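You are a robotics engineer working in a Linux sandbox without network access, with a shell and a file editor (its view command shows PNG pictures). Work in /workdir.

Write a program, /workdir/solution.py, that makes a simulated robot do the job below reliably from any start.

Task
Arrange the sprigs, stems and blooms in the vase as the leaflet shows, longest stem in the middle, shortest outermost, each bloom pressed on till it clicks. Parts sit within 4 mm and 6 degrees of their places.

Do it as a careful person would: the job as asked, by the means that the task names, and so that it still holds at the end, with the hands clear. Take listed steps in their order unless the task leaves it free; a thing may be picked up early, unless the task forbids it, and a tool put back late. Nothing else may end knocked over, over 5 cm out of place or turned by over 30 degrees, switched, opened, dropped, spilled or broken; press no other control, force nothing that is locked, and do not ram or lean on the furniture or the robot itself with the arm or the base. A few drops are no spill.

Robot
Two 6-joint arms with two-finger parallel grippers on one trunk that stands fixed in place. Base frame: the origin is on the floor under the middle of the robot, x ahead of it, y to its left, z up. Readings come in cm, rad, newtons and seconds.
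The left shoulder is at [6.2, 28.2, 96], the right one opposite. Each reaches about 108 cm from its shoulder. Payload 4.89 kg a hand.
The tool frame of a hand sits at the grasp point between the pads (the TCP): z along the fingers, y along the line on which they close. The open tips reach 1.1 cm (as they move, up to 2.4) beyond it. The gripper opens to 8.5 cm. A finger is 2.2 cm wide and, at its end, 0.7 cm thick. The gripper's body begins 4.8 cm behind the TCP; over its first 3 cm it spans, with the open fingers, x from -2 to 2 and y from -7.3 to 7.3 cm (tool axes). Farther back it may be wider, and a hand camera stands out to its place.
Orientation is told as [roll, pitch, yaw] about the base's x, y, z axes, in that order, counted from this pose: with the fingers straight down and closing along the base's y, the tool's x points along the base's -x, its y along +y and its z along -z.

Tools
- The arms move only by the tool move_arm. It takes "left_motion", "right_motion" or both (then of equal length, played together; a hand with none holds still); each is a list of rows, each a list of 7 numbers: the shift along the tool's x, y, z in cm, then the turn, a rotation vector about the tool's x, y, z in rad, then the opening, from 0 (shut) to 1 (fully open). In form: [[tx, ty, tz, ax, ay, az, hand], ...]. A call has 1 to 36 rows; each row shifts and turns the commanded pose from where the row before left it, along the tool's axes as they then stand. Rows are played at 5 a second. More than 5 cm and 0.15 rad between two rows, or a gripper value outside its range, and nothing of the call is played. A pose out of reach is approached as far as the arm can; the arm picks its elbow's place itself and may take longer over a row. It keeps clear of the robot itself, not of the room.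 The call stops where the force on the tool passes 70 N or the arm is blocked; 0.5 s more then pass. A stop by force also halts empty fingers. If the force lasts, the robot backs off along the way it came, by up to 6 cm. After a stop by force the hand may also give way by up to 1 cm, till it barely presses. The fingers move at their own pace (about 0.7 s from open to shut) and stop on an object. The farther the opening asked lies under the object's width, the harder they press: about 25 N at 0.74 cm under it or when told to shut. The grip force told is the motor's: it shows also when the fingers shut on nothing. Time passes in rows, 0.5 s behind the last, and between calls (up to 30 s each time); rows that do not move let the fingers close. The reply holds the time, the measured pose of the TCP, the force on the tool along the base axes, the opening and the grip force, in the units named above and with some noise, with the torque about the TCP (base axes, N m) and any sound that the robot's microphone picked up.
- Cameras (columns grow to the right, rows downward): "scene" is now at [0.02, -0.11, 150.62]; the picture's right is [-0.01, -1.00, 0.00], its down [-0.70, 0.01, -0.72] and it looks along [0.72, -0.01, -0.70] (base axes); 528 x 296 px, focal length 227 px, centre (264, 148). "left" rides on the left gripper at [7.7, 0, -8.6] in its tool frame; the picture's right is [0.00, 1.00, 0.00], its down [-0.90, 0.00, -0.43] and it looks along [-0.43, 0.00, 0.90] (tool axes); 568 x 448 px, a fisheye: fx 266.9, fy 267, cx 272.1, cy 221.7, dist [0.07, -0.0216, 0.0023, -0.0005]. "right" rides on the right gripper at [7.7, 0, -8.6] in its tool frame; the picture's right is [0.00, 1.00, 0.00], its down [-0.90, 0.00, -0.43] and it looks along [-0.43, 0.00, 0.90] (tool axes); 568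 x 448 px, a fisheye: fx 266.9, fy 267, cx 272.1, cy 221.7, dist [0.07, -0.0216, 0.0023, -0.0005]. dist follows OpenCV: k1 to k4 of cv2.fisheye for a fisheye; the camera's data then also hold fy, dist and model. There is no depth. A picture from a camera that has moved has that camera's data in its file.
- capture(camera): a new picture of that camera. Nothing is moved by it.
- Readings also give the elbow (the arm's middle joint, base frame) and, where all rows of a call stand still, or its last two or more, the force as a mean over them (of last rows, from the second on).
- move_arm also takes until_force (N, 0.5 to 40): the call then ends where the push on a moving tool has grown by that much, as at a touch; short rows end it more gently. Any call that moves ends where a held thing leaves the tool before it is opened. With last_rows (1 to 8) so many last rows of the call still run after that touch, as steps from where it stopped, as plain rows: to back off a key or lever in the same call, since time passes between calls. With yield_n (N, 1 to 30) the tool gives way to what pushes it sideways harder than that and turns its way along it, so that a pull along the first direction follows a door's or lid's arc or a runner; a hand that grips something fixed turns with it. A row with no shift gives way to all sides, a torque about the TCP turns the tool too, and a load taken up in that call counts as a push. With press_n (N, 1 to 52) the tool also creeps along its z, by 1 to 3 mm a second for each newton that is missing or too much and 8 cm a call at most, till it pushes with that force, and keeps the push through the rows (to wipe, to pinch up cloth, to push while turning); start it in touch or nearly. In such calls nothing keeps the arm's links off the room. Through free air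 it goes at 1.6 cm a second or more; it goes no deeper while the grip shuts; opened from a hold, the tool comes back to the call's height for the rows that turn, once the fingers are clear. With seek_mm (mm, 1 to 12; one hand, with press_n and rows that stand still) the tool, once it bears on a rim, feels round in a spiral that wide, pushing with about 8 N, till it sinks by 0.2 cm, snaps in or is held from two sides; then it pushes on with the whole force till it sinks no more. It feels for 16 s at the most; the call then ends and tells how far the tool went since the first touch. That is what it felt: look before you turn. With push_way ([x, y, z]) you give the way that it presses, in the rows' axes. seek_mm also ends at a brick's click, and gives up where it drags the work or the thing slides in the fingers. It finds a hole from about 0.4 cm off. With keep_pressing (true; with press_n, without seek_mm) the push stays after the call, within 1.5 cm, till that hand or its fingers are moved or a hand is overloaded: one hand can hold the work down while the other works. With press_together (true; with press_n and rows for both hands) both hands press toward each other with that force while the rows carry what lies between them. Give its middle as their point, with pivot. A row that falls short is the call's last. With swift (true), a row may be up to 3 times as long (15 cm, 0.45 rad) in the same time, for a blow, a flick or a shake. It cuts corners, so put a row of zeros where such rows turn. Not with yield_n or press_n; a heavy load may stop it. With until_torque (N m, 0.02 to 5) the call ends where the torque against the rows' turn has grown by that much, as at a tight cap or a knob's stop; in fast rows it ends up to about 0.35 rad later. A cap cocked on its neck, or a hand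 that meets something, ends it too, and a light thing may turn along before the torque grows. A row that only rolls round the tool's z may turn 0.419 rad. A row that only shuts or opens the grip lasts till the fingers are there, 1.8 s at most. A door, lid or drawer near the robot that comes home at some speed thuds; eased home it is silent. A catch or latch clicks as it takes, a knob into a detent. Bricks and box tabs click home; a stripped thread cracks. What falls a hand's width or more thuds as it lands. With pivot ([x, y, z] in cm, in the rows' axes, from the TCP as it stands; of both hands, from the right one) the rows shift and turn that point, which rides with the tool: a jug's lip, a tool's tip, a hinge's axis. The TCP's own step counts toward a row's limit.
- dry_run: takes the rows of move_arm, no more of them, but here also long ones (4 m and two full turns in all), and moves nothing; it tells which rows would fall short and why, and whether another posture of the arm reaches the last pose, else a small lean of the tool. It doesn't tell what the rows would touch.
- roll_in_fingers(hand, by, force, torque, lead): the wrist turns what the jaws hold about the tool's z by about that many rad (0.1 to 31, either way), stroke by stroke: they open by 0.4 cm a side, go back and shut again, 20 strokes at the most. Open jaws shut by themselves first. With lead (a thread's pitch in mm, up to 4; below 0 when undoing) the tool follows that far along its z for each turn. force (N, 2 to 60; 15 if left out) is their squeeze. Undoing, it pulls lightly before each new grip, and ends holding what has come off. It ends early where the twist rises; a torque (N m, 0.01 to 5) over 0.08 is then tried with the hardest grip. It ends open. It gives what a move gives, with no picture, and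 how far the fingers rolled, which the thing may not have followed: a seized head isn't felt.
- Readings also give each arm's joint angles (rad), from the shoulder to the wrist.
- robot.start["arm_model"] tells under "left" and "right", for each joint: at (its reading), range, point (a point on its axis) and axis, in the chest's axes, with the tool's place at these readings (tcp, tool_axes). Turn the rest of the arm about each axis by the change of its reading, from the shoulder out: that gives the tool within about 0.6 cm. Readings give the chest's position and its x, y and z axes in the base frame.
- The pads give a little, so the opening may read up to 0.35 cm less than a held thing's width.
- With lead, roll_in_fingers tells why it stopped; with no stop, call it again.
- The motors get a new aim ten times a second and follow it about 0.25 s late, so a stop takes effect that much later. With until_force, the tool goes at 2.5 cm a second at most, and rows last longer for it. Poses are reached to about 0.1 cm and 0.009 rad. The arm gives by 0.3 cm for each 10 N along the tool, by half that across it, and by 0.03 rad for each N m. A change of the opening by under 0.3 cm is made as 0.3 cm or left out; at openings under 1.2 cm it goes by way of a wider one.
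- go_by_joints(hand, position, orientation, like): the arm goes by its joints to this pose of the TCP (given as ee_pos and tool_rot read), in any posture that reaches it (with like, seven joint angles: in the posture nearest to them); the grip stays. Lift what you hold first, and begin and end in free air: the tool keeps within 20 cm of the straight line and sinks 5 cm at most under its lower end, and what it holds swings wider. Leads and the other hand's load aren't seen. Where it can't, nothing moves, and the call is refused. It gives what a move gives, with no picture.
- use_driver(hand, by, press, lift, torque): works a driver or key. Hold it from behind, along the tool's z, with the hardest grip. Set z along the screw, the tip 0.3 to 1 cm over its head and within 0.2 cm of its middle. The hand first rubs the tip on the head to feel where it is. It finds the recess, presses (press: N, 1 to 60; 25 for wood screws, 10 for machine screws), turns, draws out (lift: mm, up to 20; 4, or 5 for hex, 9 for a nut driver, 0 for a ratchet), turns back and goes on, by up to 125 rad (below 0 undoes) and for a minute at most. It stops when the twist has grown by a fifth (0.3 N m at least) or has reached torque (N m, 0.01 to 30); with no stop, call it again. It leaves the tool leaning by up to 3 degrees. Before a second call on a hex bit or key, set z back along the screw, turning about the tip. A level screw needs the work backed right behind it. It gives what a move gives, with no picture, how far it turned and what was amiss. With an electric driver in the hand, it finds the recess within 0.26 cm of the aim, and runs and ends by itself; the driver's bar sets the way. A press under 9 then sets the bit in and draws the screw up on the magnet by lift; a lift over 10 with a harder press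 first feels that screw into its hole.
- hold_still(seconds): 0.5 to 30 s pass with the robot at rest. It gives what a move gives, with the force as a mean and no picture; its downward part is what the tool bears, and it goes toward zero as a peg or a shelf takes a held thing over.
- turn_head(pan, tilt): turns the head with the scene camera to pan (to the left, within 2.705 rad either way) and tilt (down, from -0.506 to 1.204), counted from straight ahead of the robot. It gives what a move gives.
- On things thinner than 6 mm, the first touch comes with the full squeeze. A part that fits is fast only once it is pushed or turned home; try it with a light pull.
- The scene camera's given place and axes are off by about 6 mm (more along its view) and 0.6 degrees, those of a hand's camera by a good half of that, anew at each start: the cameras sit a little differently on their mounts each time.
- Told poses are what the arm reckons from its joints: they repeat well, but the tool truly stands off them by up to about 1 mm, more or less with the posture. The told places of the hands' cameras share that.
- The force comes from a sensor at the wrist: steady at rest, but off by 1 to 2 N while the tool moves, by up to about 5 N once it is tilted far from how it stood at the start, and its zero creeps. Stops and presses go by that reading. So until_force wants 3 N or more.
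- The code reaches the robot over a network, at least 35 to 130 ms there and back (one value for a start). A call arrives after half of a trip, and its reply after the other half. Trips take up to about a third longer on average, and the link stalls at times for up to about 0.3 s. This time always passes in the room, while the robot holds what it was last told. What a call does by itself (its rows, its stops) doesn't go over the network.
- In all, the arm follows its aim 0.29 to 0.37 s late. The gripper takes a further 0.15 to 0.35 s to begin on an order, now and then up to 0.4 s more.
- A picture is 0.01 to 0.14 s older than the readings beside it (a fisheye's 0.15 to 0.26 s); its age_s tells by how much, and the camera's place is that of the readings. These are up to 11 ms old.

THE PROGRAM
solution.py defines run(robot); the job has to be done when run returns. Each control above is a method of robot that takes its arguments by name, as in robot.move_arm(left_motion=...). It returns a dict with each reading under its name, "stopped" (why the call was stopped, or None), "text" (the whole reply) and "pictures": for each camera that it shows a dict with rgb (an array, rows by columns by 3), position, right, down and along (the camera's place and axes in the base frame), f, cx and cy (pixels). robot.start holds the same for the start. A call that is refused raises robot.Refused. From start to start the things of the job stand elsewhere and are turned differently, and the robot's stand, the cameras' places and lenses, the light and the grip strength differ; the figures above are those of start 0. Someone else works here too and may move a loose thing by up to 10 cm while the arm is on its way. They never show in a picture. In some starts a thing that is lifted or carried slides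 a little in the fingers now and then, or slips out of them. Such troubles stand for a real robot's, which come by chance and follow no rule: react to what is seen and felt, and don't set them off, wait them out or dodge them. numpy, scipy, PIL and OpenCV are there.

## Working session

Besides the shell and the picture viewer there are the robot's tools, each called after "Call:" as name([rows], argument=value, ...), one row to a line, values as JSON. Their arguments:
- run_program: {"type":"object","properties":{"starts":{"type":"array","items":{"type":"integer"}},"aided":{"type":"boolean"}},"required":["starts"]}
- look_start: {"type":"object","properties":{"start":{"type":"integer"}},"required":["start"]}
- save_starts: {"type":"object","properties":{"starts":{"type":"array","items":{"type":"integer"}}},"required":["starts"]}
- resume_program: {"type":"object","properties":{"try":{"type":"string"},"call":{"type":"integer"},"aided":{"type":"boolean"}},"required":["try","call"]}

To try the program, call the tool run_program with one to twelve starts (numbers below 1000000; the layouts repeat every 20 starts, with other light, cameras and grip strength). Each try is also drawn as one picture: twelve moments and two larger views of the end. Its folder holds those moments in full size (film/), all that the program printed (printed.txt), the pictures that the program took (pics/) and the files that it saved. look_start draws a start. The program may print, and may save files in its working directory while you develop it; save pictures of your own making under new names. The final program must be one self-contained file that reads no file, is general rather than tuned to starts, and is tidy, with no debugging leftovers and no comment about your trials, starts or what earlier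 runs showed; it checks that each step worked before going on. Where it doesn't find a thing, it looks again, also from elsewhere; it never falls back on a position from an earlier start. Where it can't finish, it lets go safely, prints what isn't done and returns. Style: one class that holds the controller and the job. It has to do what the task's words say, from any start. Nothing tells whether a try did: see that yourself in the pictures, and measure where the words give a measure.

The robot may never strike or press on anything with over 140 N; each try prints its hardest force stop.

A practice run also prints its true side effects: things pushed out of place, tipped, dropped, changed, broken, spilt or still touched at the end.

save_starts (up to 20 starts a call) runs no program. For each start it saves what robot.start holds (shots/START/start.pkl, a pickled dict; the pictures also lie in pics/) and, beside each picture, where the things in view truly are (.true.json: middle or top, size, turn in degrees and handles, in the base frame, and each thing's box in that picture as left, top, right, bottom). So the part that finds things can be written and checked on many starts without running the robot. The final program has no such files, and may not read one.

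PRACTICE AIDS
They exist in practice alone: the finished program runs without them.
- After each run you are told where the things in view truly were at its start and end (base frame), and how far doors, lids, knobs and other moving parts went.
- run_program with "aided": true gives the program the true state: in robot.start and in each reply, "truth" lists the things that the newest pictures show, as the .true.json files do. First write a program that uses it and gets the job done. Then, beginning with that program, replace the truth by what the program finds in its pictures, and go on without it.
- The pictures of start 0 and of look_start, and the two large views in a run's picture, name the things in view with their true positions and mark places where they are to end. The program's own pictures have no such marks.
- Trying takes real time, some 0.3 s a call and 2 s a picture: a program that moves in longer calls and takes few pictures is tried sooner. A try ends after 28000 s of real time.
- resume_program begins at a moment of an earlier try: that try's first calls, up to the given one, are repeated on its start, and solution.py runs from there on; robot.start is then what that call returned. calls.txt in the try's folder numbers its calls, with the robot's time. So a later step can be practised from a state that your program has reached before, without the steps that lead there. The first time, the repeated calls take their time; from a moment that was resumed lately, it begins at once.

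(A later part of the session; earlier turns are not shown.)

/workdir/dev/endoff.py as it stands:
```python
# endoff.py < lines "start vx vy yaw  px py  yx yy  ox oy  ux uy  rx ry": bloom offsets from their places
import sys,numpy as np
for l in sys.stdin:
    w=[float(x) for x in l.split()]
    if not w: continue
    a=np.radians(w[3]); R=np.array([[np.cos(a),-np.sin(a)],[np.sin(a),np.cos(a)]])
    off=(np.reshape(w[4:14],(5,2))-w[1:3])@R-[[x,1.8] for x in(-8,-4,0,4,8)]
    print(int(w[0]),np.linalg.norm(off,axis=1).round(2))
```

Call:
run_program(starts=[99,81,84,80,83,85,87,88,90,97,93,94], aided=false)

```text
start 99: the program ran to its end; ended at 1808 s after 728 calls; force stops 0; side effects: none; picture: runs/031_start99/film.png
truly, at the start (base frame, cm): blue and white vase middle [80.2, 10.8, 77.2], turned 147.0 degrees; short flower stem middle [82.2, 45.4, 76.4], turned -91.0 degrees; medium flower stem middle [82.6, 58.9, 76.4], turned -91.0 degrees; long flower stem middle [82.3, 49.9, 76.4], turned -91.0 degrees; medium flower stem middle [82.1, 40.9, 76.4], turned -91.0 degrees; short flower stem middle [82.4, 54.4, 76.4], turned -91.0 degrees; leaf sprig middle [78.5, -1.5, 75.6], turned 78.0 degrees; leaf sprig middle [85.1, -13.6, 80.4], turned -155.0 degrees; leaf sprig middle [85.5, -21.4, 80.3], turned -130.0 degrees; pink bloom middle [77.0, -17.5, 76.8], turned 180.0 degrees; yellow bloom middle [67.4, -4.0, 76.8], turned 115.0 degrees; orange bloom middle [76.6, -24.6, 76.8], turned -29.0 degrees; purple bloom middle [68.3, -25.2, 76.8], turned -150.0 degrees; red bloom middle [70.0, -13.5, 76.8], turned 180.0 degrees; stem board middle [82.3, 49.9, 75.2], turned -91.0 degrees; bloom board middle [77.5, -13.5, 75.5],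 turned -90.0 degrees
truly, at the end (base frame, cm): blue and white vase middle [80.2, 10.8, 77.2], turned 147.0 degrees; short flower stem middle [72.5, 13.6, 82.1], turned -144.0 degrees; medium flower stem middle [75.9, 11.5, 83.6], turned 108.0 degrees; long flower stem middle [79.3, 9.2, 85.1], turned -148.0 degrees; medium flower stem middle [82.6, 7.1, 83.6], turned -139.0 degrees; short flower stem middle [85.9, 5.0, 82.1], turned -117.0 degrees; leaf sprig middle [76.6, 15.9, 82.0], turned -166.0 degrees; leaf sprig middle [86.9, 9.4, 81.9], turned -178.0 degrees; leaf sprig middle [81.5, 13.1, 81.9], turned -111.0 degrees; pink bloom middle [86.0, 5.0, 88.9], turned -159.0 degrees; yellow bloom middle [82.6, 7.0, 91.9], turned 127.0 degrees; orange bloom middle [79.3, 9.2, 94.9], turned -10.0 degrees; purple bloom middle [75.9, 11.5, 91.9], turned -123.0 degrees; red bloom middle [72.5, 13.6, 88.9], turned -167.0 degrees
All parts are in their places.
real 2817 cpu 232 sim 1807.8 calls 728

start 81: the program ran to its end; ended at 1680 s after 673 calls; force stops 0; side effects: none; picture: runs/031_start81/film.png
truly, at the start (base frame, cm): blue and white vase middle [85.8, 9.7, 77.2], turned -39.0 degrees; short flower stem middle [96.2, 38.3, 76.4], turned -74.0 degrees; medium flower stem middle [92.5, 51.3, 76.4], turned -74.0 degrees; long flower stem middle [94.9, 42.7, 76.4], turned -74.0 degrees; medium flower stem middle [97.4, 34.0, 76.4], turned -74.0 degrees; short flower stem middle [93.7, 47.0, 76.4], turned -74.0 degrees; leaf sprig middle [99.1, -4.6, 75.2], turned 7.0 degrees; leaf sprig middle [95.2, -18.1, 80.4], turned -159.0 degrees; leaf sprig middle [95.1, -25.9, 80.3], turned -134.0 degrees; pink bloom middle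 [86.9, -21.5, 76.8], turned 176.0 degrees; yellow bloom middle [78.0, -6.0, 76.8], turned -148.0 degrees; orange bloom middle [87.4, -13.5, 76.8], turned 176.0 degrees; purple bloom middle [83.5, -28.3, 76.8], turned -172.0 degrees; red bloom middle [75.3, -15.5, 75.5], turned 73.0 degrees
truly, at the end (base frame, cm): blue and white vase middle [85.8, 9.7, 77.2], turned -39.0 degrees; short flower stem middle [80.8, 16.0, 82.2], turned -144.0 degrees; medium flower stem middle [90.1, 8.5, 83.6], turned 163.0 degrees; long flower stem middle [86.9, 11.2, 85.1], turned -65.0 degrees; medium flower stem middle [83.7, 13.6, 83.6], turned -13.0 degrees; short flower stem middle [93.1, 6.0, 82.1], turned -92.0 degrees; leaf sprig middle [88.9, 4.0, 82.0], turned 31.0 degrees; leaf sprig middle [80.2, 11.6, 81.9], turned 158.0 degrees; leaf sprig middle [84.6, 8.4, 81.9], turned -138.0 degrees; pink bloom middle [80.9, 15.9, 88.9], turned -156.0 degrees; yellow bloom middle [83.7, 13.6, 91.9], turned -127.0 degrees; orange bloom middle [86.9, 11.2, 94.9], turned -172.0 degrees; purple bloom middle [90.1, 8.5, 91.9], turned -152.0 degrees; red bloom middle [93.1, 6.0, 88.9], turned -20.0 degrees
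All parts are in their places.
real 2721 cpu 228 sim 1680.3 calls 673

start 84: the program ran to its end; ended at 1603 s after 673 calls; force stops 0; side effects: none; picture: runs/031_start84/film.png
truly, at the start (base frame, cm): blue and white vase middle [79.0, 0.3, 77.2], turned 7.0 degrees; short flower stem middle [88.7, 38.5, 76.4], turned -92.0 degrees; medium flower stem middle [89.3, 52.0, 76.4], turned -92.0 degrees; long flower stem middle [88.9, 43.0, 76.4], turned -92.0 degrees; medium flower stem middle [88.5, 34.0, 76.4], turned -92.0 degrees; short flower stem middle [89.1, 47.5, 76.4], turned -92.0 degrees; leaf sprig middle [94.2, 0.1, 75.2], turned 80.0 degrees; leaf sprig middle [90.1, -18.6, 80.4], turned -155.0 degrees; leaf sprig middle [90.5, -26.4, 80.3], turned -130.0 degrees; pink bloom middle [82.0, -22.5, 76.8], turned 180.0 degrees; yellow bloom middle [75.0, -10.5, 76.8], turned 180.0 degrees; orange bloom middle [82.8, -11.4, 76.8], turned -106.0 degrees; purple bloom middle [72.3, -31.9, 75.9], turned -112.0 degrees; red bloom middle [72.7, -19.8, 76.8], turned 69.0 degrees; stem board middle [88.9, 43.0, 75.2], turned -92.0 degrees
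truly, at the end (base frame, cm): blue and white vase middle [79.0, 0.3, 77.2], turned 7.0 degrees; short flower stem middle [86.8, 3.1, 82.1], turned -121.0 degrees; medium flower stem middle [74.9, 1.5, 83.6], turned 151.0 degrees; long flower stem middle [78.9, 2.2, 85.1], turned -101.0 degrees; medium flower stem middle [82.7, 2.5, 83.6], turned -112.0 degrees; short flower stem middle [70.9, 1.0, 82.1], turned -113.0 degrees; leaf sprig middle [84.9, -1.0, 81.9], turned -13.0 degrees; leaf sprig middle [73.5, -2.3, 81.9], turned -127.0 degrees; leaf sprig middle [79.5, -1.4, 81.9], turned -112.0 degrees; pink bloom middle [70.9, 1.0, 88.9], turned -158.0 degrees; yellow bloom middle [74.8, 1.4, 91.9], turned 166.0 degrees; orange bloom middle [78.9, 2.3, 94.9], turned -23.0 degrees; purple bloom middle [82.7, 2.6, 91.9], turned -89.0 degrees; red bloom middle [86.8, 3.1, 88.9], turned 82.0 degrees
All parts are in their places.
real 2622 cpu 214 sim 1602.9 calls 673

start 80: the program ran to its end; ended at 1630 s after 624 calls; force stops 0; side effects: none; picture: runs/031_start80/film.png
truly, at the start (base frame, cm): blue and white vase middle [69.3, 3.6, 77.2], turned -105.0 degrees; short flower stem middle [83.2, 29.0, 76.4], turned -97.0 degrees; medium flower stem middle [84.8, 42.4, 76.4], turned -97.0 degrees; long flower stem middle [83.7, 33.5, 76.4], turned -97.0 degrees; medium flower stem middle [82.7, 24.5, 76.4], turned -97.0 degrees; short flower stem middle [84.3, 37.9, 76.4], turned -97.0 degrees; leaf sprig middle [89.3, -11.7, 75.2], turned 142.0 degrees; leaf sprig middle [80.1, -18.2, 75.6], turned -145.0 degrees; leaf sprig middle [85.5, -31.4, 80.3], turned -130.0 degrees; pink bloom middle [77.8, -30.8, 76.8], turned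 124.0 degrees; yellow bloom middle [65.7, -13.7, 75.9], turned -6.0 degrees; orange bloom middle [72.0, -9.0, 76.6], turned 27.0 degrees; purple bloom middle [70.0, -31.5, 76.8], turned -180.0 degrees; red bloom middle [68.7, -22.6, 76.8], turned 4.0 degrees; bloom board middle [77.5, -23.5, 75.5], turned -90.0 degrees; stem board middle [83.7, 33.5, 75.2], turned -97.0 degrees
truly, at the end (base frame, cm): blue and white vase middle [69.3, 3.6, 77.2], turned -105.0 degrees; short flower stem middle [68.9, -4.7, 82.1], turned -115.0 degrees; medium flower stem middle [72.0, 6.9, 83.6], turned -68.0 degrees; long flower stem middle [71.0, 3.2, 85.1], turned -104.0 degrees; medium flower stem middle [70.0, -0.8, 83.6], turned -70.0 degrees; short flower stem middle [73.0, 10.9, 82.2], turned 159.0 degrees; leaf sprig middle [65.7, -1.8, 82.0], turned 114.0 degrees; leaf sprig middle [68.3, 10.0, 81.9], turned 2.0 degrees; leaf sprig middle [67.3, 4.4, 81.9], turned -108.0 degrees; pink bloom middle [72.8, 11.0, 88.9], turned 170.0 degrees; yellow bloom middle [72.0, 6.9, 91.9], turned 31.0 degrees; orange bloom middle [71.0, 3.2, 94.9], turned 128.0 degrees; purple bloom middle [70.0, -0.8, 91.9], turned -165.0 degrees; red bloom middle [68.9, -4.7, 88.9], turned 11.0 degrees
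All parts are in their places.
real 2637 cpu 257 sim 1629.9 calls 624

start 83: the program ran to its end; ended at 1503 s after 599 calls; force stops 0; side effects: none; picture: runs/031_start83/film.png
truly, at the start (base frame, cm): blue and white vase middle [85.3, 10.5, 77.2], turned 39.0 degrees; short flower stem middle [91.0, 32.5, 76.4], turned -89.0 degrees; medium flower stem middle [90.9, 46.0, 76.4], turned -89.0 degrees; long flower stem middle [91.0, 37.0, 76.4], turned -89.0 degrees; medium flower stem middle [91.1, 28.0, 76.4], turned -89.0 degrees; short flower stem middle [91.0, 41.5, 76.4], turned -89.0 degrees; leaf sprig middle [94.9, -10.8, 75.2], turned -79.0 degrees; leaf sprig middle [88.5, -14.3, 77.7], turned -77.0 degrees; leaf sprig middle [90.5, -26.4, 80.3], turned -130.0 degrees; pink bloom middle [83.6, -26.1, 76.8], turned -84.0 degrees; yellow bloom middle [73.9, -7.8, 76.8], turned -142.0 degrees; orange bloom middle [82.0, -14.5, 76.8], turned -180.0 degrees; purple bloom middle [72.7, -29.4, 76.8], turned -137.0 degrees; red bloom middle [72.6, -17.9, 76.8], turned -146.0 degrees; bloom board middle [82.5, -18.5, 75.5], turned -90.0 degrees
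truly, at the end (base frame, cm): blue and white vase middle [85.3, 10.5, 77.2], turned 39.0 degrees; short flower stem middle [90.4, 17.0, 82.1], turned -91.0 degrees; medium flower stem middle [81.0, 9.3, 83.6], turned -106.0 degrees; long flower stem middle [84.2, 11.8, 85.1], turned -70.0 degrees; medium flower stem middle [87.3, 14.3, 83.6], turned -122.0 degrees; short flower stem middle [78.0, 6.8, 82.1], turned -81.0 degrees; leaf sprig middle [91.4, 12.9, 81.9], turned -85.0 degrees; leaf sprig middle [82.1, 5.5, 81.9], turned -105.0 degrees; leaf sprig middle [87.0, 9.2, 81.9], turned -135.0 degrees; pink bloom middle [78.0, 6.8, 88.9], turned -57.0 degrees; yellow bloom middle [80.9, 9.2, 91.9], turned -133.0 degrees; orange bloom middle [84.2, 11.7, 94.9], turned -164.0 degrees; purple bloom middle [87.3, 14.3, 91.9], turned -115.0 degrees; red bloom middle [90.4, 17.0, 88.9], turned -122.0 degrees
All parts are in their places.
real 2569 cpu 230 sim 1503.4 calls 599

start 85: the program ran to its end; ended at 1293 s after 540 calls; force stops 0; side effects: none; picture: runs/031_start85/film.png
truly, at the start (base frame, cm): blue and white vase middle [74.3, 1.0, 77.2], turned -165.0 degrees; short flower stem middle [83.8, 29.2, 76.4], turned -102.0 degrees; medium flower stem middle [86.5, 42.4, 76.4], turned -102.0 degrees; long flower stem middle [84.7, 33.6, 76.4], turned -102.0 degrees; medium flower stem middle [82.9, 24.8, 76.4], turned -102.0 degrees; short flower stem middle [85.6, 38.0, 76.4], turned -102.0 degrees; leaf sprig middle [90.5, -12.7, 75.2], turned 94.0 degrees; leaf sprig middle [78.0, -25.5, 75.6], turned 72.0 degrees; leaf sprig middle [85.5, -31.4, 80.3], turned -130.0 degrees; pink bloom middle [77.0, -27.5, 76.8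], turned 180.0 degrees; yellow bloom middle [65.3, -14.7, 75.6], turned -143.0 degrees; orange bloom middle [76.3, -12.9, 76.4], turned 30.0 degrees; purple bloom middle [68.5, -36.1, 75.9], turned 126.0 degrees; red bloom middle [68.3, -23.0, 76.4], turned 173.0 degrees; bloom board middle [77.5, -23.5, 75.5], turned -90.0 degrees; stem board middle [84.7, 33.6, 75.2], turned -102.0 degrees
truly, at the end (base frame, cm): blue and white vase middle [74.3, 1.0, 77.2], turned -165.0 degrees; short flower stem middle [67.1, -2.7, 82.1], turned -79.0 degrees; medium flower stem middle [78.7, 0.2, 83.6], turned -99.0 degrees; long flower stem middle [74.8, -0.8, 85.1], turned 160.0 degrees; medium flower stem middle [70.9, -1.8, 83.6], turned -131.0 degrees; short flower stem middle [82.5, 1.3, 82.1], turned -88.0 degrees; leaf sprig middle [68.2, 1.4, 82.0], turned 121.0 degrees; leaf sprig middle [79.4, 4.4, 81.9], turned 81.0 degrees; leaf sprig middle [73.8, 3.6, 81.9], turned -89.0 degrees; pink bloom middle [82.5, 1.2, 88.9], turned -158.0 degrees; yellow bloom middle [78.7, 0.2, 91.9], turned 0.0 degrees; orange bloom middle [74.8, -0.8, 94.9], turned -71.0 degrees; purple bloom middle [70.9, -1.8, 91.9], turned 156.0 degrees; red bloom middle [67.1, -2.8, 88.9], turned -57.0 degrees
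All parts are in their places.
real 2306 cpu 180 sim 1293.4 calls 540

start 87: the program ran to its end; ended at 1282 s after 526 calls; force stops 0; side effects: none; picture: runs/031_start87/film.png
truly, at the start (base frame, cm): blue and white vase middle [78.7, 7.2, 77.2], turned 137.0 degrees; short flower stem middle [81.7, 35.7, 76.4], turned -106.0 degrees; medium flower stem middle [85.4, 48.7, 76.4], turned -106.0 degrees; long flower stem middle [82.9, 40.0, 76.4], turned -106.0 degrees; medium flower stem middle [80.4, 31.3, 76.4], turned -106.0 degrees; short flower stem middle [84.1, 44.3, 76.4], turned -106.0 degrees; leaf sprig middle [79.1, -9.1, 75.6], turned 132.0 degrees; leaf sprig middle [86.1, -23.6, 80.4], turned -152.0 degrees; leaf sprig middle [86.9, -31.3, 80.3], turned -127.0 degrees; pink bloom middle [78.3, -27.9, 76.8], turned -177.0 degrees; yellow bloom middle [67.6, -15.5, 76.8], turned 142.0 degrees; orange bloom middle [77.8, -20.0, 76.8], turned -177.0 degrees; purple bloom middle [70.4, -33.6, 76.8], turned -81.0 degrees; red bloom middle [67.9, -23.7, 76.8], turned -2.0 degrees; bloom board middle [78.5, -23.9, 75.5], turned -87.0 degrees
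truly, at the end (base frame, cm): blue and white vase middle [78.7, 7.2, 77.2], turned 137.0 degrees; short flower stem middle [83.3, 0.5, 82.1], turned -85.0 degrees; medium flower stem middle [74.6, 8.6, 83.7], turned 137.0 degrees; long flower stem middle [77.5, 5.9, 85.1], turned -59.0 degrees; medium flower stem middle [80.3, 3.0, 83.6], turned -74.0 degrees; short flower stem middle [71.7, 11.4, 82.1], turned -135.0 degrees; leaf sprig middle [75.9, 13.3, 81.9], turned -104.0 degrees; leaf sprig middle [84.8, 4.8, 81.9], turned -153.0 degrees; leaf sprig middle [80.1, 9.1, 82.0], turned -101.0 degrees; pink bloom middle [83.3, 0.6, 88.9], turned -152.0 degrees; yellow bloom middle [80.4, 2.9, 91.9], turned 166.0 degrees; orange bloom middle [77.5, 5.9, 94.9], turned -168.0 degrees; purple bloom middle [74.7, 8.4, 91.9], turned -55.0 degrees; red bloom middle [71.7, 11.4, 88.9], turned 37.0 degrees
All parts are in their places.
real 2197 cpu 181 sim 1282.2 calls 526

start 88: the program ran to its end; ended at 1524 s after 620 calls; force stops 0; side effects: none; picture: runs/031_start88/film.png
truly, at the start (base frame, cm): blue and white vase middle [82.4, 11.3, 77.2], turned -8.0 degrees; short flower stem middle [90.2, 30.8, 76.4], turned -82.0 degrees; medium flower stem middle [88.3, 44.2, 76.4], turned -82.0 degrees; long flower stem middle [89.6, 35.3, 76.4], turned -82.0 degrees; medium flower stem middle [90.9, 26.3, 76.4], turned -82.0 degrees; short flower stem middle [88.9, 39.7, 76.4], turned -82.0 degrees; leaf sprig middle [92.8, -2.9, 75.2], turned 110.0 degrees; leaf sprig middle [90.2, -18.0, 80.4], turned -152.0 degrees; leaf sprig middle [91.1, -25.8, 80.3], turned -127.0 degrees; pink bloom middle [82.4, -22.4, 76.8], turned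 -177.0 degrees; yellow bloom middle [79.6, -5.5, 75.9], turned 79.0 degrees; orange bloom middle [71.6, -28.9, 75.9], turned 31.0 degrees; purple bloom middle [82.6, -30.0, 76.8], turned -48.0 degrees; red bloom middle [75.2, -18.8, 76.8], turned -177.0 degrees; stem board middle [89.6, 35.3, 75.2], turned -82.0 degrees; bloom board middle [82.7, -18.4, 75.5], turned -87.0 degrees
truly, at the end (base frame, cm): blue and white vase middle [82.4, 11.3, 77.2], turned -8.0 degrees; short flower stem middle [74.8, 14.1, 82.1], turned -107.0 degrees; medium flower stem middle [86.7, 12.5, 83.6], turned -147.0 degrees; long flower stem middle [82.6, 13.1, 85.1], turned -163.0 degrees; medium flower stem middle [78.7, 13.7, 83.6], turned -151.0 degrees; short flower stem middle [90.6, 11.9, 82.2], turned -107.0 degrees; leaf sprig middle [88.0, 8.7, 81.9], turned -83.0 degrees; leaf sprig middle [76.6, 10.3, 81.9], turned -151.0 degrees; leaf sprig middle [82.5, 9.5, 81.9], turned -141.0 degrees; pink bloom middle [74.8, 14.1, 88.9], turned -147.0 degrees; yellow bloom middle [78.7, 13.7, 91.9], turned 84.0 degrees; orange bloom middle [100.8, 1.8, 75.6], turned 67.0 degrees; purple bloom middle [86.7, 12.5, 91.9], turned -17.0 degrees; red bloom middle [90.5, 11.6, 88.9], turned -151.0 degrees
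Not done: orange bloom not in its place
real 2603 cpu 254 sim 1524.0 calls 620

start 90: the program ran to its end; ended at 1669 s after 674 calls; force stops 0; side effects: none; picture: runs/031_start90/film.png
truly, at the start (base frame, cm): blue and white vase middle [72.3, 13.9, 77.2], turned -154.0 degrees; short flower stem middle [78.2, 43.2, 76.4], turned -99.0 degrees; medium flower stem middle [80.3, 56.6, 76.4], turned -99.0 degrees; long flower stem middle [78.9, 47.7, 76.4], turned -99.0 degrees; medium flower stem middle [77.5, 38.8, 76.4], turned -99.0 degrees; short flower stem middle [79.6, 52.1, 76.4], turned -99.0 degrees; leaf sprig middle [89.4, 8.7, 75.2], turned 80.0 degrees; leaf sprig middle [78.1, -7.8, 75.6], turned -130.0 degrees; leaf sprig middle [84.3, -22.0, 80.3], turned -131.0 degrees; pink bloom middle [76.7, -20.4, 76.8], turned -173.0 degrees; yellow bloom middle [68.8, -7.5, 76.8], turned 92.0 degrees; orange bloom middle [77.5, 0.8, 75.5], turned -23.0 degrees; purple bloom middle [67.3, -25.6, 76.8], turned -8.0 degrees; red bloom middle [66.3, -15.0, 76.8], turned -78.0 degrees; stem board middle [78.9, 47.7, 75.2], turned -99.0 degrees; bloom board middle [76.5, -13.9, 75.5], turned -91.0 degrees
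truly, at the end (base frame, cm): blue and white vase middle [72.3, 13.9, 77.2], turned -154.0 degrees; short flower stem middle [80.2, 15.7, 82.2], turned -76.0 degrees; medium flower stem middle [69.6, 10.5, 83.6], turned -88.0 degrees; long flower stem middle [73.1, 12.4, 85.1], turned -91.0 degrees; medium flower stem middle [76.7, 14.1, 83.6], turned -119.0 degrees; short flower stem middle [65.9, 8.9, 82.1], turned -103.0 degrees; leaf sprig middle [65.7, 12.9, 82.0], turned 81.0 degrees; leaf sprig middle [76.4, 18.2, 81.9], turned 18.0 degrees; leaf sprig middle [71.3, 16.2, 82.0], turned -95.0 degrees; pink bloom middle [80.0, 15.7, 88.9], turned -146.0 degrees; yellow bloom middle [76.7, 14.2, 91.9], turned 103.0 degrees; orange bloom middle [73.1, 12.4, 94.9], turned -81.0 degrees; purple bloom middle [69.6, 10.5, 91.9], turned 95.0 degrees; red bloom middle [65.9, 8.9, 88.9], turned -68.0 degrees
All parts are in their places.
real 2743 cpu 245 sim 1669.1 calls 674

start 97: the program ran to its end; ended at 2150 s after 832 calls; force stops 0; side effects: none; picture: runs/031_start97/film.png
truly, at the start (base frame, cm): blue and white vase middle [83.2, 11.5, 77.2], turned -41.0 degrees; short flower stem middle [94.7, 35.5, 76.4], turned -87.0 degrees; medium flower stem middle [93.9, 49.0, 76.4], turned -87.0 degrees; long flower stem middle [94.4, 40.0, 76.4], turned -87.0 degrees; medium flower stem middle [95.0, 31.0, 76.4], turned -87.0 degrees; short flower stem middle [94.2, 44.5, 76.4], turned -87.0 degrees; leaf sprig middle [103.6, 7.3, 75.2], turned 117.0 degrees; leaf sprig middle [91.0, -12.8, 75.6], turned 3.0 degrees; leaf sprig middle [95.6, -26.4, 80.3], turned -130.0 degrees; pink bloom middle [86.9, -24.8, 76.8], turned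 98.0 degrees; yellow bloom middle [80.1, -10.5, 76.8], turned 180.0 degrees; orange bloom middle [87.1, -14.5, 76.8], turned -179.0 degrees; purple bloom middle [75.3, -26.9, 75.9], turned 45.0 degrees; red bloom middle [76.9, -18.2, 76.8], turned 120.0 degrees
truly, at the end (base frame, cm): blue and white vase middle [83.2, 11.5, 77.2], turned -41.0 degrees; short flower stem middle [90.4, 7.4, 82.2], turned -120.0 degrees; medium flower stem middle [87.4, 10.2, 83.6], turned -137.0 degrees; long flower stem middle [84.4, 12.7, 85.1], turned -43.0 degrees; medium flower stem middle [81.5, 15.4, 83.6], turned -18.0 degrees; short flower stem middle [78.4, 18.0, 82.1], turned -85.0 degrees; leaf sprig middle [85.9, 5.6, 81.9], turned 37.0 degrees; leaf sprig middle [77.2, 14.1, 82.0], turned -71.0 degrees; leaf sprig middle [81.7, 10.3, 81.9], turned -86.0 degrees; pink bloom middle [78.3, 18.1, 88.9], turned 124.0 degrees; yellow bloom middle [81.5, 15.4, 91.9], turned 170.0 degrees; orange bloom middle [84.3, 12.6, 94.9], turned -176.0 degrees; purple bloom middle [87.5, 10.2, 91.9], turned 56.0 degrees; red bloom middle [90.4, 7.3, 88.9], turned 139.0 degrees
All parts are in their places.
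real 3186 cpu 227 sim 2150.2 calls 832

start 93: the program ran to its end; ended at 1842 s after 728 calls; force stops 0; side effects: none; picture: runs/031_start93/film.png
truly, at the start (base frame, cm): blue and white vase middle [72.8, 5.2, 77.2], turned 171.0 degrees; short flower stem middle [78.7, 31.4, 76.4], turned -93.0 degrees; medium flower stem middle [79.4, 44.9, 76.4], turned -93.0 degrees; long flower stem middle [78.9, 35.9, 76.4], turned -93.0 degrees; medium flower stem middle [78.4, 27.0, 76.4], turned -93.0 degrees; short flower stem middle [79.1, 40.4, 76.4], turned -93.0 degrees; leaf sprig middle [94.3, -9.0, 75.2], turned 139.0 degrees; leaf sprig middle [85.2, -24.0, 80.4], turned -154.0 degrees; leaf sprig middle [85.8, -31.8, 80.3], turned -129.0 degrees; pink bloom middle [77.2, -28.1, 76.8], turned -179.0 degrees; yellow bloom middle [77.9, -10.9, 75.9], turned -177.0 degrees; orange bloom middle [70.4, -14.0, 76.8], turned -108.0 degrees; purple bloom middle [67.3, -37.9, 75.5], turned -113.0 degrees; red bloom middle [67.2, -29.2, 76.8], turned -2.0 degrees; bloom board middle [77.7, -24.1, 75.5], turned -89.0 degrees
truly, at the end (base frame, cm): blue and white vase middle [72.8, 5.2, 77.2], turned 171.0 degrees; short flower stem middle [80.5, 2.1, 82.1], turned -99.0 degrees; medium flower stem middle [68.5, 4.0, 83.6], turned -96.0 degrees; long flower stem middle [72.4, 3.4, 85.1], turned -117.0 degrees; medium flower stem middle [76.5, 2.8, 83.6], turned -121.0 degrees; short flower stem middle [64.6, 4.6, 82.2], turned -108.0 degrees; leaf sprig middle [67.0, 8.3, 82.0], turned 28.0 degrees; leaf sprig middle [79.5, 6.5, 81.9], turned -146.0 degrees; leaf sprig middle [73.2, 7.7, 81.9], turned -100.0 degrees; pink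 bloom middle [80.5, 2.1, 88.9], turned -158.0 degrees; yellow bloom middle [76.5, 2.8, 91.9], turned -164.0 degrees; orange bloom middle [72.4, 3.3, 94.9], turned -96.0 degrees; purple bloom middle [68.5, 3.9, 91.9], turned 41.0 degrees; red bloom middle [64.6, 4.5, 88.9], turned 42.0 degrees; stem board middle [78.9, 35.8, 75.2], turned -93.0 degrees
All parts are in their places.
real 2949 cpu 271 sim 1841.8 calls 728

start 94: the program ran to its end; ended at 1287 s after 519 calls; force stops 0; side effects: none; picture: runs/031_start94/film.png
truly, at the start (base frame, cm): blue and white vase middle [78.5, 12.7, 77.2], turned -152.0 degrees; short flower stem middle [89.9, 36.1, 76.4], turned -99.0 degrees; medium flower stem middle [92.0, 49.4, 76.4], turned -99.0 degrees; long flower stem middle [90.6, 40.5, 76.4], turned -99.0 degrees; medium flower stem middle [89.3, 31.6, 76.4], turned -99.0 degrees; short flower stem middle [91.3, 45.0, 76.4], turned -99.0 degrees; leaf sprig middle [99.1, -9.3, 75.2], turned -46.0 degrees; leaf sprig middle [91.1, -19.4, 80.4], turned -155.0 degrees; leaf sprig middle [91.5, -27.2, 80.3], turned -130.0 degrees; pink bloom middle [83.1, -23.3, 76.8], turned -180.0 degrees; yellow bloom middle [74.8, -5.9, 75.5], turned 175.0 degrees; orange bloom middle [83.0, -15.3, 76.8], turned -180.0 degrees; purple bloom middle [81.8, -7.8, 76.8], turned -79.0 degrees; red bloom middle [73.5, -19.6, 76.8], turned 160.0 degrees; bloom board middle [83.5, -19.3, 75.5], turned -90.0 degrees
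truly, at the end (base frame, cm): blue and white vase middle [78.5, 12.7, 77.2], turned -152.0 degrees; short flower stem middle [72.4, 7.2, 82.1], turned -143.0 degrees; medium flower stem middle [82.9, 12.9, 83.6], turned -62.0 degrees; long flower stem middle [79.4, 11.0, 85.1], turned -87.0 degrees; medium flower stem middle [75.9, 9.1, 83.6], turned -116.0 degrees; short flower stem middle [86.5, 14.9, 82.1], turned -92.0 degrees; leaf sprig middle [72.2, 12.1, 82.0], turned -120.0 degrees; leaf sprig middle [83.0, 17.7, 81.9], turned -140.0 degrees; leaf sprig middle [77.8, 15.0, 81.9], turned -131.0 degrees; pink bloom middle [86.5, 14.8, 88.9], turned -168.0 degrees; yellow bloom middle [82.9, 12.9, 91.9], turned -161.0 degrees; orange bloom middle [79.4, 11.1, 94.9], turned -166.0 degrees; purple bloom middle [75.9, 9.1, 91.9], turned -66.0 degrees; red bloom middle [72.4, 7.2, 88.9], turned -172.0 degrees
All parts are in their places.
real 2229 cpu 173 sim 1287.1 calls 519
```

```bash
cd /workdir; python3 dev/endoff.py <<'E'
99 80.2 10.8 147 86.0 5.0 82.6 7.0 79.3 9.2 75.9 11.5 72.5 13.6
81 85.8 9.7 -39 80.9 15.9 83.7 13.6 86.9 11.2 90.1 8.5 93.1 6.0
84 79.0 0.3 7 70.9 1.0 74.8 1.4 78.9 2.3 82.7 2.6 86.8 3.1
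80 69.3 3.6 -105 72.8 11.0 72.0 6.9 71.0 3.2 70.0 -0.8 68.9 -4.7
83 85.3 10.5 39 78.0 6.8 80.9 9.2 84.2 11.7 87.3 14.3 90.4 17.0
85 74.3 1.0 -165 82.5 1.2 78.7 0.2 74.8 -0.8 70.9 -1.8 67.1 -2.8
87 78.7 7.2 137 83.3 0.6 80.4 2.9 77.5 5.9 74.7 8.4 71.7 11.4
88 82.4 11.3 -8 74.8 14.1 78.7 13.7 82.6 13.1 86.7 12.5 90.5 11.6
90 72.3 13.9 -154 80.0 15.7 76.7 14.2 73.1 12.4 69.6 10.5 65.9 8.9
97 83.2 11.5 -41 78.3 18.1 81.5 15.4 84.3 12.6 87.5 10.2 90.4 7.3
93 72.8 5.2 171 80.5 2.1 76.5 2.8 72.4 3.3 68.5 3.9 64.6 4.5
94 78.5 12.7 -152 86.5 14.8 82.9 12.9 79.4 11.1 75.9 9.1 72.4 7.2
E
dev/sm.sh 031_start88
```

```text
99 [0.1  0.11 0.12 0.05 0.05]
81 [0.3  0.13 0.11 0.1  0.08]
84 [0.13 0.2  0.24 0.06 0.09]
80 [0.34 0.12 0.08 0.07 0.13]
83 [0.08 0.24 0.2  0.12 0.07]
85 [0.13 0.12 0.07 0.03 0.06]
87 [0.17 0.26 0.03 0.26 0.1 ]
88 [0.12 0.06 0.05 0.09 0.38]
90 [0.29 0.17 0.12 0.11 0.12]
97 [0.04 0.16 0.27 0.11 0.31]
93 [0.11 0.03 0.17 0.16 0.17]
94 [0.11 0.09 0.06 0.16 0.2 ]

43 sprig: P2.0r A2 in
64 sprig: P2.3r A2 in
89 sprig: P8.5l A2 in
112 short: P2.6l Hinf HO A2 in
143 short: P2.8l Hinf HO A2 in
175 pink: P0.7r A2 0.46 L0.10
200 red: P0.6l A2 0.62 L0.53 n L0.03
243 medium: P2.8l Hinf HO A2 in F0.0
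282 medium: P3.6l Hinf HO A2 in
312 yellow: P0.2l A2 A4 APART A2 0.54 L0.57 n L0.23
368 purple: P1.1r A2x A4 0.49 L0.71 n L0.07
409 long: P3.5l Hinf HO A2 in F0.0
449 orange: P1.0l THUD@456 LEFT@456 LOST@456 P0.0l P0.0l P0.0l P0.0l P0.0l P0.0l P0.0l P0.0l P0.0l P0.0l P0.0l | 535 pink L0.07 | 545 red L0.52 n L0.09 | 565 yellow L0.64 n L0.28 n TIP L0.37 n L0.11 | 610 purple L0.11
```

View /workdir/runs/031_start88/film.png

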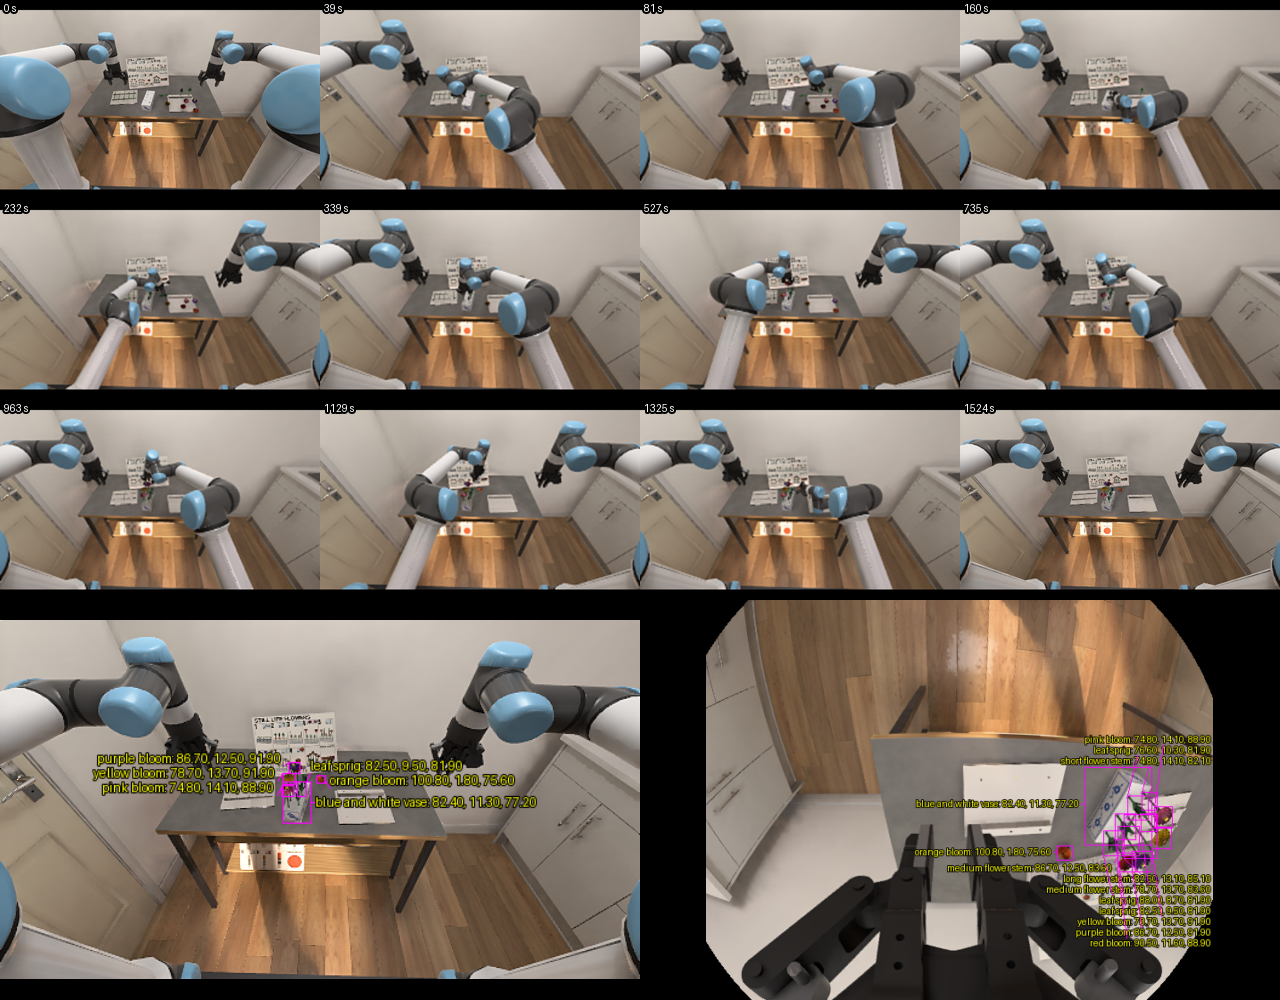

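```bash
cd /workdir && awk '/^STEP orange/{f=1} f' runs/031_start88/log.txt | grep -vE "^   bloom|edges" | cut -c1-260 | head -60; ls runs/031_start88/job*
```

```text
STEP orange 2 call 449 cpu 158
PLAN orange [ 71.57 -28.95  73.91] [0. 0. 1.] 0.9687179069400926 left [ 71.37 -28.75  77.68] [ 0.18 -0.18 -0.97]
450 move t 1106.8 {'left_motion': 1} | l [79.13, 7.27, 97.46] [0.63, -0.667, 0.168] F[0.2, -1.1, 1.1] gap 6.24 0.0  
451 move t 1109.9 {'left_motion': 12} | l [70.27, -27.73, 82.89] [0.0, -0.26, -0.789] F[-0.8, -0.4, 0.3] gap 6.24 0.0  
452 capture left
453 move t 1113.0 {'left_motion': 6, 'until_force': 7} | l [71.34, -28.71, 77.68] [0.0, -0.258, -0.789] F[-0.5, -0.4, 0.9] gap 6.24 0.0  
454 move t 1115.2 {'left_motion': 1} | l [71.34, -28.72, 77.71] [0.0, -0.26, -0.789] F[-0.9, -0.3, 3.3] gap 4.67 27.1  
455 move t 1116.8 {'left_motion': 5} | l [71.4, -28.7, 82.71] [0.0, -0.258, -0.789] F[-0.2, -0.5, -0.1] gap 4.67 26.8  
HOVER left 0.21795110284164618
456 move t 1119.6 {'left_motion': 13} | l [82.69, 7.15, 97.38] [0.0, -0.263, -0.34] F[-1.0, 0.5, -0.5] gap 0.0 15.6 stopped in row 10 (left hand): the held thing left the tool; the commanded pose is now the measured one ['heard: thud']
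   LOST orange 0.0
457 move t 1121.1 {'left_motion': 1} | l [82.67, 7.11, 97.4] [0.002, -0.262, -0.34] F[-0.6, 0.0, -0.2] gap 5.51 0.0  
458 move t 1122.6 {'left_motion': 1} | l [82.66, 7.11, 97.4] [0.002, -0.262, -0.34] F[-0.3, 0.0, -0.4] gap 1.92 0.1  
459 move t 1124.9 {'left_motion': 6} | l [75.62, 7.22, 97.88] [0.251, -0.063, -0.74] F[-0.9, 0.1, -0.3] gap 1.92 0.1  
460 capture left
461 move t 1128.6 {'left_motion': 14} | l [83.86, 5.06, 99.12] [-0.081, 0.249, -2.386] F[0.4, -0.5, -0.3] gap 1.92 0.1  
462 capture left
463 move t 1132.2 {'left_motion': 13} | l [83.21, 18.71, 95.74] [-0.002, -0.382, -1.564] F[0.0, 0.0, 0.4] gap 1.92 0.0  
464 capture left
465 move t 1139.3 {'left_motion': 3} | l [82.69, 22.93, 95.7] [0.007, -0.384, -1.574] F[0.2, -1.3, -1.0] gap 1.92 0.0  
466 capture left
467 move t 1142.5 {'left_motion': 11} | l [71.25, 15.78, 95.34] [0.377, -0.293, -1.025] F[-1.0, -0.3, 0.1] gap 1.92 0.1  
468 capture left
469 move t 1146.9 {'left_motion': 17} | l [80.86, 4.99, 98.22] [-0.171, 0.48, -2.429] F[-0.7, -1.3, 0.1] gap 1.92 0.0  
470 capture left
   found orange [100.59   3.19  74.44] [ 0.1  -0.73  0.68] (array([100.59,   3.19,  74.44]), array([ 0.1 , -0.73,  0.68]), np.float64(1.0))
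PLAN orange [100.59   3.19  74.44] [ 0.1  -0.73  0.68] inf left [100.88   1.75  75.98] [-0.02 -0.87  0.5 ]
471 move t 1158.8 {'left_motion': 19} | l [56.43, 33.55, 113.42] [0.017, -0.204, 0.002] F[-0.1, -0.9, 0.1] gap 1.92 0.1  
472 move t 1162.5 {'right_motion': 14} | r [94.19, -4.67, 93.25] [-0.004, -0.393, 0.783] F[0.3, 0.0, 0.0] gap 1.89 0.0  
473 capture right
474 move t 1165.0 {'right_motion': 8} | r [90.42, 8.51, 99.34] [-0.45, -0.621, 0.396] F[0.9, -0.6, -1.0] gap 1.89 0.0  
475 capture right
476 move t 1170.3 {'right_motion': 22} | r [94.63, -0.01, 98.88] [0.171, 0.47, -2.286] F[0.3, 0.4, 0.4] gap 1.89 0.1  
477 capture right
   found orange [100.54   3.25  74.25] [ 0.14 -0.75  0.64] (array([100.54,   3.25,  74.25]), array([ 0.14, -0.75,  0.64]), np.float64(1.0))
PLAN orange [100.54   3.25  74.25] [ 0.14 -0.75  0.64] inf left [100.91   1.57  75.5 ] [ 0.03 -0.59  0.81]
478 move t 1177.7 {'right_motion': 3} | r [94.63, -0.04, 98.85] [0.16, 0.482, -2.292] F[0.2, -0.4, 0.3] gap 1.89 0.0  
479 capture right
480 move t 1180.1 {'right_motion': 7} | r [95.34, -18.91, 89.66] [-0.012, 0.826, -1.832] F[-0.2, 1.2, 1.6] gap 1.89 0.2  
481 capture right
482 move t 1184.4 {'right_motion': 17} | r [91.64, 1.94, 93.33] [-0.003, -0.388, -0.011] F[0.8, -0.7, -0.6] gap 1.89 0.0  
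483 capture right
   found orange [100.6    3.14  74.15] [ 0.1  -0.71  0.7 ] (array([100.6 ,   3.14,  74.15]), array([ 0.1 , -0.71,  0.7 ]), np.float64(1.0))
PLAN orange [100.6    3.14  74.15] [ 0.1  -0.71  0.7 ] inf left [100.96   1.67  75.64] [-0.16 -0.73  0.67]
484 move t 1191.2 {'right_motion': 3} | r [91.53, 1.79, 93.22] [-0.004, -0.394, -0.002] F[0.7, -0.1, -0.4] gap 1.89 0.1  
485 capture right
486 move t 1193.7 {'right_motion': 8} | r [99.57, -7.64, 96.58] [0.442, -0.616, 0.388] F[0.1, 1.0, 0.8] gap 1.89 0.1  
487 capture right
488 move t 1199.0 {'right_motion': 22} | r [94.64, 0.05, 98.84] [0.164, 0.482, -2.288] F[0.2, -0.2, 0.6] gap 1.89 0.1  
489 capture right
   found orange [100.62   3.23  74.17] [ 0.12 -0.74  0.67] (array([100.62,   3.23,  74.17]), array([ 0.12, -0.74,  0.67]), np.float64(1.0))
PLAN orange [100.62   3.23  74.17] [ 0.12 -0.74  0.67] inf left [100.95   1.77  75.68] [-0.01 -0.87  0.49]
490 move t 1206.4 {'right_motion': 4} | r [95.63, -3.5, 98.61] [-0.01, 0.562, -2.361] F[0.9, -0.2, 0.4] gap 1.89 0.1  
491 capture right
492 move t 1211.3 {'right_motion': 20} | r [91.56, 1.95, 93.21] [-0.003, -0.393, -0.007] F[0.4, -0.8, -0.3] gap 1.89 0.1  
493 capture right
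494 move t 1213.8 {'right_motion': 8} | r [99.69, -7.62, 96.61] [0.443, -0.618, 0.386] F[-0.1, 0.8, 0.6] gap 1.89 0.1  
495 capture right
   found orange [100.63   3.19  74.21] [ 0.11 -0.74  0.66] (array([100.63,   3.19,  74.21]), array([ 0.11, -0.74,  0.66]), np.float64(1.0))
PLAN orange [100.63   3.19  74.21] [ 0.11 -0.74  0.66] inf left [100.77   1.69  75.71] [ 0.26 -0.85  0.47]
runs/031_start88/job043.pkl
runs/031_start88/job064.pkl
runs/031_start88/job089.pkl
runs/031_start88/job112.pkl
runs/031_start88/job143.pkl
runs/031_start88/job175.pkl
runs/031_start88/job200.pkl
runs/031_start88/job243.pkl
runs/031_start88/job282.pkl
runs/031_start88/job312.pkl
runs/031_start88/job368.pkl
runs/031_start88/job409.pkl
runs/031_start88/job449.pkl
```

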